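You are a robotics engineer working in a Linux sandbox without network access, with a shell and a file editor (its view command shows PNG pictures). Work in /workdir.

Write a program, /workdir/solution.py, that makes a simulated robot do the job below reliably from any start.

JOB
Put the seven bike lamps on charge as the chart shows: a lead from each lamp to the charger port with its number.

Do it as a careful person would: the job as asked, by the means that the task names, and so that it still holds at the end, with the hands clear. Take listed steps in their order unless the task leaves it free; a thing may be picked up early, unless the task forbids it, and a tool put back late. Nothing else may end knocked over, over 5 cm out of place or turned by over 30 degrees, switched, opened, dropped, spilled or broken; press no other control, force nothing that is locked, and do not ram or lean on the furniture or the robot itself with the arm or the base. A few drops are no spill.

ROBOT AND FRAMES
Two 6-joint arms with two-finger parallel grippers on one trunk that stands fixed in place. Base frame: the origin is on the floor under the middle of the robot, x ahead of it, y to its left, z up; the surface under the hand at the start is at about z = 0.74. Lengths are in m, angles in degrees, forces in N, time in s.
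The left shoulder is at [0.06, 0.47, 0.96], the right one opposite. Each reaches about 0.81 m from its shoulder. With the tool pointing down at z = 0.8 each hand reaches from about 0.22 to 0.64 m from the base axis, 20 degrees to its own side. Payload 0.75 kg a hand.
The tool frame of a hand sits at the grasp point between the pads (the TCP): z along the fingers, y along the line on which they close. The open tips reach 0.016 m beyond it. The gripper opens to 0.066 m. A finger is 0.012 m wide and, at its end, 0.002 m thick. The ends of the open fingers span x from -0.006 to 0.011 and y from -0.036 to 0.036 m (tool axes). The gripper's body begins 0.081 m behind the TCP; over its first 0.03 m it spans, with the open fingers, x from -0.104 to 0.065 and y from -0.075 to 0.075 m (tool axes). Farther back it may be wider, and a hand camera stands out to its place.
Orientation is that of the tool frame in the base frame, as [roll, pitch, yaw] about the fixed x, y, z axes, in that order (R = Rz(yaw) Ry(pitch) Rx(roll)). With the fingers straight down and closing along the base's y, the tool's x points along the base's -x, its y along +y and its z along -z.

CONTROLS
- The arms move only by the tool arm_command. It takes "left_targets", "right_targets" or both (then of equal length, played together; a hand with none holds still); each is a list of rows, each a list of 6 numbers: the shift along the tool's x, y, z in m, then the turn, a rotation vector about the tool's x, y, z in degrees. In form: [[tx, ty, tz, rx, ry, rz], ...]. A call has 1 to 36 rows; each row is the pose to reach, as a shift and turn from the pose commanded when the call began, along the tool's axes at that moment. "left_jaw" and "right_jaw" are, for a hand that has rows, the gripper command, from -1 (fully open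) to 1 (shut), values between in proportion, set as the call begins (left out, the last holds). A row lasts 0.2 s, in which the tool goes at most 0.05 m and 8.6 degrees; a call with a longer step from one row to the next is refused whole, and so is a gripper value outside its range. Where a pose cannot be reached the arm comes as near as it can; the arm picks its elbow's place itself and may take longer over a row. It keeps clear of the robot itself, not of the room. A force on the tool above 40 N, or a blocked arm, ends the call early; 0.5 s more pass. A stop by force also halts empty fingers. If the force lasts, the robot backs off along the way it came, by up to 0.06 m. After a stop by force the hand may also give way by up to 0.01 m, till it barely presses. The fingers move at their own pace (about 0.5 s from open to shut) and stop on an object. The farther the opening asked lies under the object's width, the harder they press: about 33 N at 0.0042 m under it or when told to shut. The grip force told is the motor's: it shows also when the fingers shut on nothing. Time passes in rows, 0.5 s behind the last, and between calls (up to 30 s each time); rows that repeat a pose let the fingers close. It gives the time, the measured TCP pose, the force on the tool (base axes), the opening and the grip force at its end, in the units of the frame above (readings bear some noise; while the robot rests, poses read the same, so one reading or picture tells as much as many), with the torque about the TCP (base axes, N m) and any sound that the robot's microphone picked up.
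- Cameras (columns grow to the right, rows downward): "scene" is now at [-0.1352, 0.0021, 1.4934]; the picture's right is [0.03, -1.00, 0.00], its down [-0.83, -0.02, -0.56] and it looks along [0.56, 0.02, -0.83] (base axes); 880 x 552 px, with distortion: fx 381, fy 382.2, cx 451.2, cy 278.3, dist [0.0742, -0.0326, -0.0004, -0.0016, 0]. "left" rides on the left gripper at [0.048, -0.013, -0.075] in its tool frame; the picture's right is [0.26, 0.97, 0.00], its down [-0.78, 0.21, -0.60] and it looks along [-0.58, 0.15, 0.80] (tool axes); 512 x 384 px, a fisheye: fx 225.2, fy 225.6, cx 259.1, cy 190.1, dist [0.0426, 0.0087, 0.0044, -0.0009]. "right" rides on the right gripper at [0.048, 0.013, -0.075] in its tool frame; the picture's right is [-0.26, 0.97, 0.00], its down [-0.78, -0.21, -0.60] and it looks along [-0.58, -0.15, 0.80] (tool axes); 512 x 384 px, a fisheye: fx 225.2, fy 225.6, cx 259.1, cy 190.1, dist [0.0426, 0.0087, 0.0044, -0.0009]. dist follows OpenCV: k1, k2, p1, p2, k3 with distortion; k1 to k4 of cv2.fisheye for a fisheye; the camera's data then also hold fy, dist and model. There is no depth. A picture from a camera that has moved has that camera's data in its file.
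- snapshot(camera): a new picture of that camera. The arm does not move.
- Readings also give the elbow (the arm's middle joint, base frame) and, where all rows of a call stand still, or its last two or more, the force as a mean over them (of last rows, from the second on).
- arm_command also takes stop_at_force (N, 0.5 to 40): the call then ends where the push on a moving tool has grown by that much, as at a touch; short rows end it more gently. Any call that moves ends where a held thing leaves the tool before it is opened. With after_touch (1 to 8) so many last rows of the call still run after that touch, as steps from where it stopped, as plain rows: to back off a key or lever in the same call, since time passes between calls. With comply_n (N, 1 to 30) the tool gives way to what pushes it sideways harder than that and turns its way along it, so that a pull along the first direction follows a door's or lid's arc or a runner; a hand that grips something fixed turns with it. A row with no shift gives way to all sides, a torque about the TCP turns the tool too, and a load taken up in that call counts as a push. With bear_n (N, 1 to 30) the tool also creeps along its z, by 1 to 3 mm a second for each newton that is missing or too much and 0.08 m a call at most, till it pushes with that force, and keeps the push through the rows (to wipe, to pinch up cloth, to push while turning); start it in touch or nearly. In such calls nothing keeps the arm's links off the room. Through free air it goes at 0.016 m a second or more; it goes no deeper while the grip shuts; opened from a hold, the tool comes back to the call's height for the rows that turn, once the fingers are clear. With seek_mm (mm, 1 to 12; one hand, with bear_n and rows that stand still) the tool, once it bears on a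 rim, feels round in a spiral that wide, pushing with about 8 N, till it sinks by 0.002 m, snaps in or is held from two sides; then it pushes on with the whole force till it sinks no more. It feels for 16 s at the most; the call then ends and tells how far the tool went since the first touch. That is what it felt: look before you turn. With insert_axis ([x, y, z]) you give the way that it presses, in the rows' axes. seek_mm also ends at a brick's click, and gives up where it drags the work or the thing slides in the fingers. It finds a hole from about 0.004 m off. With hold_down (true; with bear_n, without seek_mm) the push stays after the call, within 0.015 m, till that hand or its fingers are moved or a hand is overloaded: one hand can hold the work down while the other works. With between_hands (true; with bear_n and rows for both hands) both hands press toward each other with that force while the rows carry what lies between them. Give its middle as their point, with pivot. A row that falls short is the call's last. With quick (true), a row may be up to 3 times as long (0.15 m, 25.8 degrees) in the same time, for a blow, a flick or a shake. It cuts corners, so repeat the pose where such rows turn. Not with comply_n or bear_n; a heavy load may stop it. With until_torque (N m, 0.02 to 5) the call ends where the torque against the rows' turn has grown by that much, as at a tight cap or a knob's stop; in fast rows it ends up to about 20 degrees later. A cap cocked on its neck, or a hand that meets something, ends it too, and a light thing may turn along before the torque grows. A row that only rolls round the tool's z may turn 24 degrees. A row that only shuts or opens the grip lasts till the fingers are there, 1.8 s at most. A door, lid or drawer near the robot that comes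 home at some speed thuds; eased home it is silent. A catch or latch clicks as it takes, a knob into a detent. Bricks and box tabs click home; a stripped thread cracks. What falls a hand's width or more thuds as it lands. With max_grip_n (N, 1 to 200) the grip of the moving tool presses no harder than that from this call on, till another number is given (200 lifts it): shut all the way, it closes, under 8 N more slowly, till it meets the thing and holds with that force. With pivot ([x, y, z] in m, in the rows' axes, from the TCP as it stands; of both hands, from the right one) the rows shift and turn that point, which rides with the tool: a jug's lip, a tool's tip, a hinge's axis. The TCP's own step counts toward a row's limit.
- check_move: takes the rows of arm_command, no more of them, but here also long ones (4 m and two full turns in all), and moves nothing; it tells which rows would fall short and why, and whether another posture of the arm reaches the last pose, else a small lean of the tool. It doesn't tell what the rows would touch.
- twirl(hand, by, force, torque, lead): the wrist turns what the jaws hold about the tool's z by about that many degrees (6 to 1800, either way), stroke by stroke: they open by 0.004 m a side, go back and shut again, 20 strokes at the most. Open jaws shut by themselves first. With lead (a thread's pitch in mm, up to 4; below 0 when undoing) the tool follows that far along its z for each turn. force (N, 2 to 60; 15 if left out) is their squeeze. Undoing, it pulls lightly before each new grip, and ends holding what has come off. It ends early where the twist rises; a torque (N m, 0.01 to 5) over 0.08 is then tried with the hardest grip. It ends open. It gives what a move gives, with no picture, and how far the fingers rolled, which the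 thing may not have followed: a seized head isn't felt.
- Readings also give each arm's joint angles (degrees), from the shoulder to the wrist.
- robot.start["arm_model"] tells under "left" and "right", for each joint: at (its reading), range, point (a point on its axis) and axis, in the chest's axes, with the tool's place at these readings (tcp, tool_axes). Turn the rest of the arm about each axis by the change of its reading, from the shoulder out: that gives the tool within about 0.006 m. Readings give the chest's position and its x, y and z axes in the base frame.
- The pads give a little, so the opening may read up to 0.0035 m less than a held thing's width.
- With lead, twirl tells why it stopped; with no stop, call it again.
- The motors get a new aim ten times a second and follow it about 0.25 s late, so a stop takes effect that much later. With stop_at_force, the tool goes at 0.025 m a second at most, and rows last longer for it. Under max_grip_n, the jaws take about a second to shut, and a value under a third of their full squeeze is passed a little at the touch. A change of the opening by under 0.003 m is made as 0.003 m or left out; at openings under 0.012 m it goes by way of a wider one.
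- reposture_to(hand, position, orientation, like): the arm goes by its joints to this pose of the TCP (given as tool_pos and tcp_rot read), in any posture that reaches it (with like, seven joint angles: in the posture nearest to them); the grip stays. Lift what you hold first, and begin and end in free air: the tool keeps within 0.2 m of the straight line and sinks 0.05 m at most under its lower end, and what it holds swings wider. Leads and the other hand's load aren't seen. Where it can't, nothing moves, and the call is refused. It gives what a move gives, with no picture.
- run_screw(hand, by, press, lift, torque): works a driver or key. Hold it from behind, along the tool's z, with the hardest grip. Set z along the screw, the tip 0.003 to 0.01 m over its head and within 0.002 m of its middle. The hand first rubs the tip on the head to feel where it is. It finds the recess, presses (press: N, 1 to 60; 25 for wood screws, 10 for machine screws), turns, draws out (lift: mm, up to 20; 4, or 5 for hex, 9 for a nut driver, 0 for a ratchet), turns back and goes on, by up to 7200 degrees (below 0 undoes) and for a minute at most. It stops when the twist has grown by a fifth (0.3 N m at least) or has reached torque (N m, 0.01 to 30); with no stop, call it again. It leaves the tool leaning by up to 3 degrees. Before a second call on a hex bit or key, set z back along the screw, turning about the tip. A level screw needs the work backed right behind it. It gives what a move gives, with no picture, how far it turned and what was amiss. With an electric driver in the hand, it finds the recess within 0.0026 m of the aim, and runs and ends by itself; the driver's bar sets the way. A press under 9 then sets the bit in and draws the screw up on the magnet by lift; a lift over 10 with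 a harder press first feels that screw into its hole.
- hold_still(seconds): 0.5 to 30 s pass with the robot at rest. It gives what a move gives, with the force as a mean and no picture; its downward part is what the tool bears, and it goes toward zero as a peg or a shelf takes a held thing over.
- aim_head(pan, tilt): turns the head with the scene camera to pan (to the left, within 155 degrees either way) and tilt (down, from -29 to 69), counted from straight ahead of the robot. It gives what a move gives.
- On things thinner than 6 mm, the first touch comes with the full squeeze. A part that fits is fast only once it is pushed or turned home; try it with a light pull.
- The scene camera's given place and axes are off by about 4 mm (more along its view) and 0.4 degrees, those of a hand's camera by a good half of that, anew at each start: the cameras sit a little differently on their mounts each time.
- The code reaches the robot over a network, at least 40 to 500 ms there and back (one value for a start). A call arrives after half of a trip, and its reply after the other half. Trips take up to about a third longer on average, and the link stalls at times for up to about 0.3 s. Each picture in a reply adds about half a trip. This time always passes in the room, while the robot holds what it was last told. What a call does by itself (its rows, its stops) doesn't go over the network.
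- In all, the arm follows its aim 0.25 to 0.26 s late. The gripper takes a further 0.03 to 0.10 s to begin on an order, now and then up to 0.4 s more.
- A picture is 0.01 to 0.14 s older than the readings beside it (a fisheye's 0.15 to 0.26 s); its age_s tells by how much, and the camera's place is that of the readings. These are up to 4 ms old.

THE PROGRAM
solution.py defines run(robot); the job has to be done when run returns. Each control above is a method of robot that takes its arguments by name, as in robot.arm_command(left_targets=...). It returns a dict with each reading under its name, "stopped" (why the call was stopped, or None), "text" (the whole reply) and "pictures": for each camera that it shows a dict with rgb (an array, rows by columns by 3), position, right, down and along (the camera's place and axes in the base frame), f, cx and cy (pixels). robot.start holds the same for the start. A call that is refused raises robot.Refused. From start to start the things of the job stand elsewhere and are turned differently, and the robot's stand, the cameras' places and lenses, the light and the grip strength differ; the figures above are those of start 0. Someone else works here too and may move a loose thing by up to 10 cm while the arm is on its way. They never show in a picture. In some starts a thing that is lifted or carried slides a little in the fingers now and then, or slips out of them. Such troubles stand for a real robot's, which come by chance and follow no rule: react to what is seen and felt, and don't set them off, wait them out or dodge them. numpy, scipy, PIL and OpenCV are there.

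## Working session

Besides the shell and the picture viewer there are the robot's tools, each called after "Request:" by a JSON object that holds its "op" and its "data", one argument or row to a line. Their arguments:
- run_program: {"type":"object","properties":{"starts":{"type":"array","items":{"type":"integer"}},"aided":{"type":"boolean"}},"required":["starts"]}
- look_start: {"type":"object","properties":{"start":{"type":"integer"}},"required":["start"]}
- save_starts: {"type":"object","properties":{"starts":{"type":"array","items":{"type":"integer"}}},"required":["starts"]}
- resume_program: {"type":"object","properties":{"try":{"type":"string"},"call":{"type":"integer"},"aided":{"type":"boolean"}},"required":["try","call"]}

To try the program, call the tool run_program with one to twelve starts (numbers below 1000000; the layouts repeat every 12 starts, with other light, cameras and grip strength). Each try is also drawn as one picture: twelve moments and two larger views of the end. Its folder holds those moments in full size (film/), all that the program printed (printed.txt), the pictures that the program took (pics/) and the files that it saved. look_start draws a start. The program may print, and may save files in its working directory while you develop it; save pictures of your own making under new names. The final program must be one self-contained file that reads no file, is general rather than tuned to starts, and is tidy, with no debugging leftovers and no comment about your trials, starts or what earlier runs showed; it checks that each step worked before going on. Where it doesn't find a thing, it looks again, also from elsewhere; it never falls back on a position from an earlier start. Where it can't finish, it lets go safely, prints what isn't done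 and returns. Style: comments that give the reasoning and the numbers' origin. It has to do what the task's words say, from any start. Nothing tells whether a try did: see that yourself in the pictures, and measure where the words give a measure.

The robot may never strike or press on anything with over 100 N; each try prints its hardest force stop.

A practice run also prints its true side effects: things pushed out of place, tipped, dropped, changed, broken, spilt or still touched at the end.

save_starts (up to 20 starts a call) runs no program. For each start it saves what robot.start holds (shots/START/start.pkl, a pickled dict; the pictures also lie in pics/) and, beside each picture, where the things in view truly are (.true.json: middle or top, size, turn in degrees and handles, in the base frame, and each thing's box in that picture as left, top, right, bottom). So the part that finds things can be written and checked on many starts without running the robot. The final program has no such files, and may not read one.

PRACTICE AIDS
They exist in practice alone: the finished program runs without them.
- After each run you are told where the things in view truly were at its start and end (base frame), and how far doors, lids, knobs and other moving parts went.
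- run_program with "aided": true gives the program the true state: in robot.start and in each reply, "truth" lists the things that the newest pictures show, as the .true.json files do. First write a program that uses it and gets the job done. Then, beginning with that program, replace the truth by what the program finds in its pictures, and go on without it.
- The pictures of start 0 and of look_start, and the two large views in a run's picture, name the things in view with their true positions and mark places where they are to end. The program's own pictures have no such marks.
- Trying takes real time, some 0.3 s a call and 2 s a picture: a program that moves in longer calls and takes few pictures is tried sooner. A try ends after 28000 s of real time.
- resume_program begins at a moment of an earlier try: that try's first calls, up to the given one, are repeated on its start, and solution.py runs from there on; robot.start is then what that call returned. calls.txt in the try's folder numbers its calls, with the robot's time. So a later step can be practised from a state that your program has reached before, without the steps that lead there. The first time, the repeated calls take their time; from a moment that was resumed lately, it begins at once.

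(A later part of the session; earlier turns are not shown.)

```bash
cd /workdir && wc -l src/*.py solution.py && cat src/8_job.py | sed -n 1,420p
```

```text
   129 src/1_geometry.py
    90 src/2_outlines.py
    97 src/3_station.py
   195 src/4_plugs.py
   112 src/5_model.py
   154 src/6_hand.py
    83 src/7_track.py
   798 src/8_job.py
  1686 solution.py
  3344 total
# ---------------------------------------------------------------- the job
class GiveUp(Exception):
    pass

HOIST = 0.46
SWINGS = (0, 35, -35, 70, -70)
PATIENCE = 2800
Grip = collections.namedtuple('Grip', 'toe opening lean backward')

def grip_pose(p, heading, grip):
    """The tool's pose with the fingers' heels level with the underside of a plug whose middle is over `p`."""
    R = attitude(wrap(heading + 180 * grip.backward), grip.lean)
    toe = p + heading_vector(heading) * grip.toe
    return np.r_[(toe - R @ TOE)[:2], p[2] - (R @ HEEL)[2]], R

def tip_of(plug, held):
    return held[0] + held[1] @ plug.kind.tip

def on_table(place):
    return np.array([place[0], place[1], TABLE])

def cheapest(spots, otherwise, *further):
    """The best of (cost, place) `spots` when the `further` costs of a place are added, which are slow to reckon."""
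    best = np.inf, otherwise
    for cost, place in sorted(spots, key=lambda spot: spot[0]):
        for more in further:
            cost += more(place) if cost < best[0] else 0
        if cost < best[0]:
            best = cost, place
    log('spot', '%.1f' % best[0], best[1] * [1e3, 1e3, 1])  #DEV
    return best[1]

def landing(plug, place):
    """For a hoisted lead laid down with this plug at `place`: where its other plug comes to lie, and the tool's place as that touches down."""
    aside = -1 if plug.kind in (BLACK_WIDE, WHITE_WIDE) else 1
    return place * [1, 1, 0] + [-0.035, 0.06 * aside, 0], np.array([place[0] + 0.035, place[1] + 0.085 * aside, TABLE + HOIST])

class Job:
    def __init__(self, robot):
        self.robot = robot
        self.hands = left, right = Hand(robot, 'left'), Hand(robot, 'right')
        self.leads, self.ports = [], None
        X, Y = np.meshgrid(np.arange(0.2, 0.6, 2 * MM), np.arange(-0.5, 0.62, 2 * MM), indexing='ij')
        self.floor, self.busy = np.stack([X, Y, np.full_like(X, TABLE + 2 * MM)], -1), np.full(X.shape, 0.08, np.float32)

    # ---- looking
    def plugs(self):
        return [plug for lead in self.leads for plug in lead]

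    def seated(self):
        return [plug for plug in self.plugs() if plug.seated]

    def loose_leads(self):
        return [lead for lead in self.leads if not any(plug.seated for plug in lead)]

    def crossing(self, lead):
        """The other loose leads that lie across this one, over it or under it."""
        return [other for other in self.loose_leads() if lead[0] not in other and overlap([plug.place for plug in lead], other)]

    def seat(self, socket):
        """The pose of a plug's middle when it is home."""
        return self.station.world(MARKS[socket] - [BODY / 2 + 0.5 * MM, 0, 0]), self.station.R

    def use(self, hand):
        for other in self.hands:
            if other is not hand:
                other.park()
        return hand

    def look(self, hand, skip=(), least=1):
        return hand.look(self.station, [plug.socket for plug in self.seated()] + list(skip), least)

    def find_station(self):
        for hand in self.hands:
            hand.park()
        for tilt in (None, 48, 62):
            if tilt:
                self.robot.aim_head(pan=0, tilt=tilt)
            self.station, score = find_station(Camera(self.robot.snapshot(camera='scene')['pictures']['scene']))
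            log('station', self.station.origin * 1000, self.station.heading, score)  #DEV
            if score > 6:
                self.numbers = Numbers(self.station)
                return
        raise GiveUp('the charger and the lamps were not found')

    def calibrate(self, hand):
        """Learn this arm's errors from close views of the charger's and the lamps' marks."""
        self.use(hand)
        hand.model.see_fingers(Camera(self.robot.start['pictures'][hand.side]), self.robot.start[hand.side + '_finger_gap'])
        views = [(-0.05, 0.11, 0.115, -10, 40), (-0.055, 0.02, 0.085, -10, 42), (-0.03, 0.25, 0.13, 0, 12), (-0.07, 0.07, 0.12, -15, 38)]
        marks = 0
        for number, (x, y, z, heading, lean) in enumerate(views + views):
            hand.move((self.station.world([x, hand.sign * y, z]), attitude(self.station.heading + hand.sign * heading, lean)), gap=OPEN)
            self.numbers.see(self.look(hand, least=2 if marks else 9))
            marks += len(hand.marks)
            log('calibrate', hand.side, len(hand.marks))  #DEV
            if number >= 2 and marks >= 28:
                return
        raise GiveUp(f'the {hand.side} hand could not make out the charger')

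    def from_above(self, x, y, height):
        """A picture with the table's point (x, y) in the band that the fingers leave open."""
        def views(hand):
            for lean, aside in itertools.product((0, 6, 12, 18), np.arange(0, 0.3, 0.03)):
                R = attitude(-15 * hand.sign, lean)
                eye = np.array([x - (height + 0.075) * np.tan(np.radians(6.5 + lean)), y + hand.sign * aside, TABLE + height + 0.075])
                pose = eye - R @ hand.model.mount_p, R
                yield hand.strain(*pose) + lean / 10 + aside / 0.04 + 2.5 * hand.parked, hand, pose
        _, hand, pose = min((view for hand in self.hands for view in views(hand)), key=lambda view: view[0])
        self.use(hand).move(pose, gap=OPEN)
        return self.look(hand)

    def look_down(self, x, y, height=0.19):
        """A picture from above, and the loose plugs in it."""
        camera = self.from_above(x, y, height)
        self.numbers.see(camera)
        near = np.linalg.norm((self.floor - camera.p)[..., :2], axis=-1) < height + 0.075
        self.busy = np.where(near & (camera.sample(self.floor, camera.clear) > 0.99), camera.sample(self.floor, clutter(camera)), self.busy)
        free = copy.copy(camera)
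        for plug in self.seated():
            free.clear = free.clear * (1 - cover(camera, plug.kind.solids[:1], *self.seat(plug.socket), 1))
        found = find_plugs(free, self.station)
        log('view', '%.3f %.3f' % (x, y), ' '.join('%s(%.0f,%.0f,%.0f)%.2f' % (k.name[0] + k.name[-1], p[0] * 1e3, p[1] * 1e3, p[2], c) for k, p, c in found if c > 0.6))  #DEV
        return free, found

    def sweep(self):
        """Viewpoints that between them show all of the table in front of the station."""
        x, y = self.station.origin[:2]
        return [(x - back, y + side * aside, height) for back, height, asides in ((0.15, 0.19, (0.07, 0.21, 0.35)), (0.07, 0.13, (0.05, 0.15, 0.25, 0.35)), (0.24, 0.19, (0.1, 0.3)))
                for side in (1, -1) for aside in asides]

    def survey(self):
        found = []
        for hand, asides in zip(self.hands[::-1], ((-0.29, -0.19, -0.06), (0.33, 0.21, 0.07))):
            self.calibrate(hand)
            for aside in asides:
                found += self.look_down(*self.station.world([-0.085, aside, 0])[:2])[1]
        for view in self.sweep():
            if pair_up(distinct(found))[1]:
                break
            found += self.look_down(*view)[1]
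        self.leads = pair_up(distinct(found))[0]
        for height in (0.15, 0.19):
            for lamp in self.numbers.read()[1]:
                self.look_down(*self.station.world(LAMPS[lamp] - [0.06, 0, 0])[:2], height)
        self.ports, doubtful = self.numbers.read()
        log('ports', self.ports + 1, 'leads', [(a.kind.name, a.place[:2] * 1000, b.place[:2] * 1000) for a, b in self.leads])  #DEV
        if doubtful:
            raise GiveUp("the lamps' numbers could not be read")

    def locate(self, plug, everywhere=False):
        """Find a plug afresh, with all those of its kind that it could be taken for. Gives whether it was found."""
        loose = [other for other in self.plugs() if not other.seated]
        x, y = min(plug.place[0], self.station.origin[0] - 0.06), plug.place[1]
        views = [(x, y, 0.19), (x - 0.07, y, 0.19), (x, y + 0.09, 0.14), (x, y - 0.09, 0.14)]
        if everywhere:
            views += sorted(self.sweep(), key=lambda view: np.hypot(view[0] - x, view[1] - y))
        found, cameras = [], []
        for number, view in enumerate(views):
            camera, more = self.look_down(*view)
            if plug.adrift and plug.kind.on_edge:
                more += [sighting(camera, plug.kind, one.place, True) for one in distinct(more) if one.kind.white == plug.kind.white]
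            found, cameras = found + more, cameras + [camera]
            matched = identify(loose, found, cameras)
            now = matched[plug].place if plug in matched else plug.place
            wanted = [other for other in loose if other.kind is plug.kind and min(distance(other.place, now), distance(other.place, plug.place)) < 0.17]
            if distance(now, plug.place) > 0.12 and not all(other in matched for other in wanted):
                del matched[plug]
            credits = {other: matched[other].credit if other in matched else 0 for other in wanted}
            if min(credits.values()) > (0.68 if number < 1 else 0.6) or (number >= 3 and credits[plug] > 0.55):
                break
        for other, (_, place, credit) in matched.items():
            if other is plug or (credit > (0.55 if other in wanted else 0.68) and (in_view(cameras, other) or apart(place, other.place) < 0.12)):
                if apart(place, other.place) > 0.006: log('   moved', other.kind.name, other.place * [1e3, 1e3, 1], place * [1e3, 1e3, 1], '%.2f' % credit)  #DEV
                other.place, other.adrift = place, 0.04 if other.adrift and credit < 0.68 else 0
        if plug not in matched: log('   NOT FOUND', plug.kind.name, plug.place * [1e3, 1e3, 1])  #DEV
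        return plug in matched

    # ---- taking hold
    def blocked(self, p, R, opening):
        """Whether the gripper, coming down to this pose, would meet the station or a plug that is in it."""
        corners = [np.vstack([a, (a[:, None] + a[None]).reshape(-1, 3) / 2]) for a in finger_solids(opening)]
        x, y, z = self.station.local(p + np.vstack(corners + [CASING]) @ R.T).T
        hit = (x > -3 * MM) & (z < 0.085)
        for plug in self.seated():
            hit |= (x > -0.042) & (np.abs(y - MARKS[plug.socket, 1]) < 0.011) & (z < MARKS[plug.socket, 2] + 0.008)
        return hit.any()

    def holding(self, socket, lean):
        """About the tool's pose when it holds a plug home in this socket."""
        p, _ = self.seat(socket)
        return grip_pose(p - 5 * MM * UP, self.station.heading, Grip(7 * MM, 0, lean, False))

    def hand_for(self, socket):
        return min(self.hands, key=lambda hand: min(hand.strain(*self.holding(socket, lean)) for lean in (14, 20, 26)))

    def lean_for(self, hand, kind, place, socket):
        """The cost and the lean of the best grip that serves both to take a plug from `place` and to put it in."""
        def cost(lean):
            opening = kind.width + 9 * MM
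            p, R = grip_pose(on_table(place), place[2], Grip(5 * MM, opening, lean, False))
            total = ((lean - 16) / 9) ** 2 + 0.6 * hand.strain(p, R) + hand.strain(*self.holding(socket, lean))
            return total if np.isinf(total) or not self.blocked(p, R, opening) else np.inf
        return min((cost(lean), lean) for lean in range(12, 29, 2))

    def hover(self, hand, plug, grip):
        """Look at a plug from just over it. Gives the picture, or None if the plug is no longer there."""
        p, R = grip_pose(on_table(plug.place), plug.place[2], grip)
        back = R[:, 0] * [1, 1, 0]
        self.use(hand).move((p + 0.085 * UP + 0.025 * back, R), (p + 0.03 * UP + 0.004 * back, R), gap=plug.kind.width + 14 * MM)
        camera = self.look(hand)
        place, match = max((fit_lying(camera, plug.kind, plug.place, (s * MM, s * MM, 2 * s), 9) for s in (1.5, 3.5)), key=lambda fit: fit[1])
        x = np.r_[place, 0, 0]
        if match < 0.65:
            tilted, better = fit_resting(camera, plug.kind, plug.place)
            x, match = (tilted, better) if better > max(match + 0.08, 0.62) else (x, match)
        log('hover', hand.side, plug.kind.name, grip, 'match %.2f' % match, (x[:3] - plug.place) * [1e3, 1e3, 1], 'at', x[:3] * [1e3, 1e3, 1], x[3:], hand.marks)  #DEV
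        if match > 0.5:
            plug.place, plug.pitch = x[:3], x[3]
            return camera
        self.refute(plug)
        self.rise(hand)

    def refute(self, plug):
        """The plug is not where it seemed to be: it may be anywhere now, and what looks like it there counts for less."""
        plug.refuted.append(plug.place)
        plug.adrift = 0.1

    def clearest(self, camera, plug, grips):
        """Of `grips` (best first) the one whose fingers come down clear of cables, and how much is still in their way."""
        p, R = lying(plug.kind, plug.place)
        others = clutter(camera) * (1 - cover(camera, plug.kind.solids + [plug.kind.nose, drum((-29, 5), (-42, 9))], p, R, 3))
        def in_the_way(grip):
            along = grip.toe + np.arange(-1, 15) * MM * (1 if grip.backward else -1)
            across = np.arange(2 * MM, grip.opening / 2 + 3.5 * MM, MM)
            spots = np.array(list(itertools.product(along, np.r_[across, -across], (2 * MM, 6 * MM)))) - [0, 0, plug.kind.height / 2]
            if self.blocked(*grip_pose(on_table(plug.place), plug.place[2], grip), grip.opening):
                return np.inf
            return camera.sample((p + spots @ R.T)[None], others).sum() / 2
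        amounts = np.array([in_the_way(grip) for grip in grips])
        best = np.argmin(np.maximum(amounts, 3) + 0.4 * np.arange(len(grips)))
        log('   clear', amounts, grips[best])  #DEV
        return grips[best], amounts[best]

    def take(self, hand, plug, grip):
        """Grip a plug. Gives its pose in tool axes, or None, with the hand raised again, if the fingers missed it."""
        kind = plug.kind
        p, R = grip_pose(on_table(plug.place), plug.place[2], grip)
        for aside in (0, 8 * MM, 16 * MM):
            opening, down = min(grip.opening + 2 * aside, OPEN), p + aside * np.sign(R[0, 1]) * R[:, 1]
            hand.move((down + 0.014 * UP, R), gap=opening, step=0.01)
            hand.move((down - 3 * MM * UP, R), step=0.005, free=False)
            if not (hand.fell_short and p[0] < 0.3):
                break
        hand.grip(0.0)
        hand.snapped = plug.snapped = False
        (at, axes), gap = hand.pose(), hand.gap()
        log('take', 'off', R.T @ (at - p) * 1000, 'dz %.1f' % ((at - p)[2] * 1000), 'gap %.1f' % (gap * 1000))  #DEV
        mistaken = MATE[kind].fits(gap) and grip.toe > -BODY / 2
        if mistaken or not 1.5 * MM < gap < kind.width + 3.5 * MM:
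            for _ in range(3 if mistaken else 1):
                self.refute(plug)
            self.let_go(hand, opening)
            return None
        height = (at + axes @ HEEL)[2] - TABLE
        middle = resting(kind, [*plug.place, plug.pitch, 0])[0]
        held = axes.T @ (middle - at + UP * (height if height < 2 * MM else 0)) * [1, 0, 1]
        lean = np.degrees(np.arctan2(axes[2, 0], axes[2, 2])) % 360 - 180
        plug.partner.adrift = plug.adrift = 0.1
        plug.refuted = []
        return held, attitude(0, lean).T @ turn('z', 180 * grip.backward) @ turn('y', plug.pitch)

    def route(self, hand, plug, goal):
        """The way for a plug just gripped: back from under any cable on its nose, up, and across to behind the pose `goal`."""
        (p, R), (to, R_to) = hand.pose(), goal
        back, high = -heading_vector(plug.place[2]), TABLE + np.clip(0.06 + 0.4 * distance(to, p), 0.09, 0.15)
        return [(p + 0.012 * UP + 0.02 * back, R), (np.r_[(p + 0.025 * back)[:2], high], R), (np.array([to[0] - 0.025, to[1], high]), R_to)]

    def hoist(self, hand, plug, place, goal):
        """The way for a plug whose lead is loose: up till all of it hangs free, across, and down so that the bend falls backward."""
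        (p, R), (to, R_to) = hand.pose(), goal
        clear, over = p + 0.012 * UP - 0.02 * heading_vector(plug.place[2]), landing(plug, place)[1]
        top = np.array([np.clip(p[0] - 0.02, 0.33, self.station.origin[0] - 0.09), hand.sign * max(hand.sign * p[1], -0.02), over[2]])
        halfway = np.array([over[0] - 0.12, (over[1] + to[1]) / 2, TABLE + 0.2])
        for less in (0, 0.06, 0.12, 0.2):
            way = hand.easy_way([clear, top - less * UP, over - less * UP, over - (less + 0.07) * UP, halfway, to + [-0.03, 0, 0.07]], R, R_to)
            log('HOIST', plug.kind.name, less, bool(way))  #DEV
            if way:
                return [(clear, R)] + way
        return self.route(hand, plug, goal)

    def carry(self, hand, plug, poses):
        """Gives whether the plug came along all the way."""
        arrived = hand.move(*poses, step=0.03)
        plug.place = np.r_[hand.pose()[0][:2], plug.place[2]]
        return arrived and hand.gap() > 1.5 * MM

    def rise(self, hand):
        p, R = hand.pose()
        hand.move((np.r_[p[:2], max(p[2], TABLE + 0.10)], R))

    def let_go(self, hand, opening):
        hand.grip(opening)
        p, R = hand.pose()
        hand.move((p - 0.03 * R[:, 2], R), (np.r_[(p - 0.03 * R[:, 2])[:2], max(p[2] + 0.03, TABLE + 0.10)], R))

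    def crowding(self, moving):
        """Gives the cost of a place for one of the `moving` plugs: for what lies in the fingers' way there, and for its twins near by."""
        busy, others = self.busy.copy(), [plug for plug in self.plugs() if not plug.seated and plug not in moving]
        for plug in moving + others:
            near = np.linalg.norm(self.floor[..., :2] - plug.place[:2], axis=-1) < 0.022
            busy[near] = 0.4 * busy[near] if plug in moving else 1
        crowd = cv2.blur(busy, (17, 23)) + cv2.blur(busy, (31, 41))
        def cost(plug, place):
            i, j = np.round((place[:2] - self.floor[0, 0, :2]) / (2 * MM)).astype(int)
            return 25 * crowd[i, j] + sum(60 * max(0.07 - distance(place, other.place), 0) for other in others if other.kind is plug.kind)
        return cost

    def awkwardness(self, plug, place):
        """How hard it would be to take a plug for its socket from `place`, where it may well settle a little turned."""
        taker = self.hand_for(plug.socket)
        return sum(0.9 * min(self.lean_for(taker, plug.kind, place + [0.01, 0, swing], plug.socket)[0], 25) for swing in (25, -25))

    def spot_for_plug(self, hand, plug, grip, stretch):
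        """A clear place for a plug whose other end is plugged in; `stretch` asks for a far one, which draws a twist out of the cable."""
        crowding, anchor, spots = self.crowding([plug]), plug.partner.place, []
        for x, y in itertools.product(self.station.origin[0] - np.arange(0.08, 0.23, 0.012), np.arange(-0.40, 0.545, 0.012)):
            step, length = distance((x, y), plug.place), distance((x, y), anchor)
            cost = crowding(plug, np.array([x, y])) + 8 * step + 100 * max(0.03 - step, 0) + 60 * max(length - 0.28, 0) + 40 * stretch * max(0.26 - length, 0)
            taut, away = np.clip((length - 0.24) / 0.1, 0, 1), np.degrees(np.arctan2(y - anchor[1], x - anchor[0]))
            spots += [(cost + abs(swing) / 12 + taut * max(abs(wrap(away - swing)) - 55, 0) / 7, np.array([x, y, swing])) for swing in SWINGS]
        return cheapest(spots, plug.place, lambda place: 0.5 * hand.strain(*grip_pose(on_table(place), place[2], grip)), lambda place: self.awkwardness(plug, place))

    def spot_for_lead(self, hand, plug, grip, wish):
        """A clear place for the held plug of a loose lead: its middle at the y `wish`, or without one where it can best be plugged in from."""
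        partner = plug.partner
        crowding, spots = self.crowding([plug, partner]), []
        others = [lead for lead in self.loose_leads() if plug not in lead]
        for x, y in itertools.product(self.station.origin[0] - np.array([0.08, 0.10, 0.12]), np.arange(-0.36, 0.53, 0.012)):
            place = np.array([x, y, 0])
            other = landing(plug, place)[0]
            cost = crowding(plug, place) + crowding(partner, other) + 2 * sum(overlap([place, other], lead) for lead in others)
            if wish is None:
                cost += 4 * distance(place, plug.place) + 30 * sum(max(abs(seat - there) - 0.3, 0) for seat, there in zip(self.span((plug, partner)), (other[1], y)))
            else:
                beyond = ((y + other[1]) / 2 - wish) * np.sign(wish - (plug.place[1] + partner.place[1]) / 2)
                cost += max(30 * beyond, -150 * beyond)
            spots += [(cost + abs(swing) / 8, place + [0, 0, swing]) for swing in SWINGS]
        def laying(place):
            return 0.5 * hand.strain(*grip_pose(on_table(place), place[2], grip))
        def reaching(place):
            return min(10, *(0.5 * hand.strain(*pose) for pose in slanted(landing(plug, place)[1], grip_pose(place, place[2], grip)[1])))
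        def taking(place):
            return 0 if wish is not None else self.awkwardness(plug, place) + self.awkwardness(partner, landing(plug, place)[0])
        return cheapest(spots, plug.place, laying, reaching, taking)

    def topple(self, hand, plug):
        """Tip over a flat plug that stands on its edge between the fingers. The finger rises as it pushes, as the plug's side has to."""
        kind, (p, R) = plug.kind, hand.pose()
        plug.topples += 1
        aside, start = R[:, 1] * (-1) ** plug.topples, np.r_[p[:2], TABLE - (R @ HEEL)[2] + kind.width / 2]
        hand.grip(kind.height + 10 * MM)
        hand.move((start, R), step=0.004)
        hand.move(*((start + (across * aside + up * UP) * MM, R) for across, up in ((4, 0), (11, 5.5), (25, 5.5))), step=0.003, free=False)
        log('   tip', plug.topples, (hand.pose()[0] - start) * 1000)  #DEV
        self.rise(hand)

    def lay_down(self, hand, plug, grip, wish=None):
        """Set the held plug down at a free spot, or, if it snags on the way there, under the hand."""
        kind, partner = plug.kind, plug.partner
        on_edge = kind.on_edge and grip.toe > -BODY / 2 and kind.on_edge.fits(hand.gap())
        if hand.gap() > 1.5 * MM:
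            place = self.spot_for_plug(hand, plug, grip, bool(on_edge)) if partner.seated else self.spot_for_lead(hand, plug, grip, wish)
            p, R = grip_pose(on_table(place), place[2], grip)
            way = self.route(hand, plug, (p, R)) if partner.seated else self.hoist(hand, plug, place, (p, R))
            plug.layer = partner.layer = 1 + max(other.layer for other in self.plugs())
            if self.carry(hand, plug, way + [(p + 0.02 * UP, R)]):
                plug.place, plug.adrift = place, 0.04
                if not partner.seated:
                    partner.place, partner.adrift = landing(plug, place)[0], 0.05
            else:
                at, R = hand.pose()
                p = np.array([min(at[0], self.station.origin[0] - 0.07), at[1], p[2]])
                if not partner.seated and at[2] > TABLE + HOIST - 0.1:
                    partner.place = plug.place
            if hand.gap() > 1.5 * MM:
                hand.move((p + MM * UP, R), step=0.006, free=False)
        if on_edge and hand.gap() > 1.5 * MM:
            self.topple(hand, plug)
        else:
            self.let_go(hand, min(max(hand.gap(), kind.height) + 8 * MM, OPEN))
        self.robot.snapshot(camera='scene')  #DEV

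    def shift(self, ends, wish=None):
        """Move a plug that is out of its hand's reach, hemmed in or under a cable, by whichever of `ends` is the easier to take.
        Gives whether it was gripped."""
        log('-- shift', [plug.kind.name for plug in ends], wish, 't', max(h.reply['time'] for h in self.hands))  #DEV
        options = []
        for plug, hand, lean, backward in itertools.product(ends, self.hands, (10, 18, 26, 34), (False, True)):
            for toe in (5 * MM, -14 * MM, -35 * MM):
                grip = Grip(toe - 10 * MM * backward, plug.kind.width + 9 * MM, lean, backward)
                p, R = grip_pose(on_table(plug.place), plug.place[2], grip)
                if not self.blocked(p, R, grip.opening):
                    there = 0 if wish is None else min(hand.strain(*grip_pose(on_table((p[0], wish)), self.station.heading, grip)), 10)
                    unsure = 2 * plug.misses + 100 * plug.adrift
                    options.append((hand.strain(p, R) + there + ((lean - 22) / 12) ** 2 + 6 * backward + (5 * MM - toe) / (8 * MM) + unsure, plug, hand, grip))
        cost, plug, hand, grip = min(options, key=lambda option: option[0], default=(np.inf, ends[0], None, None))
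        if np.isinf(cost):
            raise GiveUp(f'a {plug.kind.name} plug lies out of reach')
        crossed = [] if plug.partner.seated else [other for lead in self.crossing((plug, plug.partner)) for other in lead]
        goal = np.clip(self.station.origin[1], *sorted(self.span((plug, plug.partner)))) if wish is None else wish
        if not plug.partner.seated and abs(goal - plug.place[1]) > 0.15:
            self.look_down(self.station.origin[0] - 0.13, goal)
        camera = self.hover(hand, plug, grip)
        if camera is None:
            return False
        toes = [5, 11, -1, 16, -14, -24, -35]
        toes = toes[plug.misses % 7:] + toes[:plug.misses % 7]
        grips = [grip._replace(toe=(toe - 10 * grip.backward) * MM, opening=plug.kind.width + more * MM) for toe in toes for more in (14, 9, 5)]
        grip = self.clearest(camera, plug, grips)[0]
```

```bash
cd /workdir && cat src/7_track.py
```

```text
# ---------------------------------------------------------------- which plug is which
class Plug:
    def __init__(self, kind, place):
        self.kind, self.place, self.pitch = kind, place, 0
        self.partner = self.socket = None
        self.snapped = self.seated = False
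        self.adrift = 0
        self.refuted = []
        self.misses = self.topples = self.layer = 0

def distance(a, b):
    return np.hypot(a[0] - b[0], a[1] - b[1])

def apart(a, b):
    """How far a plug has moved between two places; a turn counts by what it moves its ends."""
    return distance(a, b) + 0.02 * np.radians(abs(wrap(a[2] - b[2])))

def doubt(credit):
    return 25 * max(0.78 - credit, 0)

def pair_up(found):
    """The leads as they were laid out, each with its two plugs side by side: [(wide, lamp end)], and whether all are sure."""
    leads, sure = [], True
    for wide, end, count in ((BLACK_WIDE, ROUND, 4), (WHITE_WIDE, SMALL, 3)):
        wides, ends = (sorted((one for one in found if one[0] is kind), key=lambda one: -one[2])[:count + 2] for kind in (wide, end))
        cost = np.array([[apart(a[1], b[1]) / 0.015 + doubt(a[2]) + doubt(b[2]) for b in ends] for a in wides]).reshape(len(wides), len(ends))
        pairs = sorted(zip(*linear_sum_assignment(cost.clip(max=25))), key=lambda pair: cost[pair])[:count]
        sure &= len(pairs) == count and all(cost[pair] < 7 for pair in pairs)
        for i, j in pairs:
            a, b = Plug(*wides[i][:2]), Plug(*ends[j][:2])
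            a.partner, b.partner = b, a
            leads.append((a, b))
    return leads, sure

def in_view(cameras, plug):
    p, R = lying(plug.kind, plug.place)
    ends = p + np.outer([-0.03, 0, 0.025], R[:, 0])
    return any(np.linalg.norm((p - camera.p)[:2]) < 0.8 * (camera.p[2] - TABLE) and camera.sample(ends[None], camera.clear).min() > 0.5 for camera in cameras)

def identify(plugs, found, cameras):
    """The likeliest match of the plugs on the table to the things seen: {plug: sighting}."""
    things, readings = gather(found), {}
    cost = np.full((len(plugs), len(things) + len(plugs)), 1e3)
    for i, plug in enumerate(plugs):
        for j, thing in enumerate(things):
            one = next((one for one in thing if one.kind is plug.kind), None)
            if one:
                credit = one.credit - 0.5 * max(thing[0].credit - one.credit, 0) - 0.08 * sum(apart(one.place, place) < 0.012 for place in plug.refuted)
                d = apart(plug.place, one.place)
                moved = 1 + 1.2 * np.log1p(d / 0.01) + d / plug.adrift if plug.adrift else 2 * np.log1p(d / 0.004) + d / 0.05
                cost[i, j] = moved - 5 * np.exp(-(d / 0.006) ** 2) + doubt(credit) - np.clip(50 * (credit - 0.62), 0, 10)
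                readings[i, j] = one._replace(credit=credit)
        cost[i, len(things) + i] = 9 if in_view(cameras, plug) else 5
    return {plugs[i]: readings[i, j] for i, j in zip(*linear_sum_assignment(cost)) if j < len(things)}

def strands(places, length=0.21):
    """Points along the cable of a loose lead, which runs about straight back from both plugs to its bend."""
    return np.array([place[:2] - back * heading_vector(place[2])[:2] for place in places for back in np.arange(0, length + 0.01, 0.015)])

def overlap(places, lead):
    """Whether a lead with its plugs at `places` would lie across this loose one."""
    return np.linalg.norm(strands(places)[:, None] - strands([plug.place for plug in lead]), axis=-1).min() < 0.02

def covered(place, span, face):
    """How far (above 0) a loose plug lies within the loop of a lead that is plugged in at the two y of `span`."""
    inside = min(place[1] - min(span), max(span) - place[1])
    return inside + 0.025 - 0.4 * max(face - 0.06 - place[0], 0)

def plan(leads, spans, face):
    """Leads of one colour in the order to take them, each with its lamp; `spans` holds each lamp's (y of port, y of lamp)."""
    def cost(lead, lamp, others, later):
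        span, places = spans[lamp], [plug.place for other in others for plug in other]
        depths = np.array([covered(place, span, face) for place in places])
        cramped = np.array([1 + (abs(place[1]) < abs(np.mean(span))) for place in places])
        barred = sum(min(span) < y < max(span) for other in later for y in spans[other])
        ways = np.abs([plug.place[1] - y for plug, y in zip(lead, span)]).clip(max=0.3)
        return (cramped * np.clip(depths / 0.02, 0, 1)) @ (1 + depths / 0.1) + 0.2 * barred + 10 * ways @ ways + 1.5 * len(others) * (ways.max() == 0.3)

    @functools.cache
    def best(leads, lamps):
        ways = [(cost(lead, lamp, leads - {lead}, lamps - {lamp}), (lead, lamp), best(leads - {lead}, lamps - {lamp})) for lead in leads for lamp in lamps]
        return min(((now + later, [step] + steps) for now, step, (later, steps) in ways), key=lambda way: way[0], default=(0, []))
    return best(frozenset(leads), frozenset(spans))[1]
```

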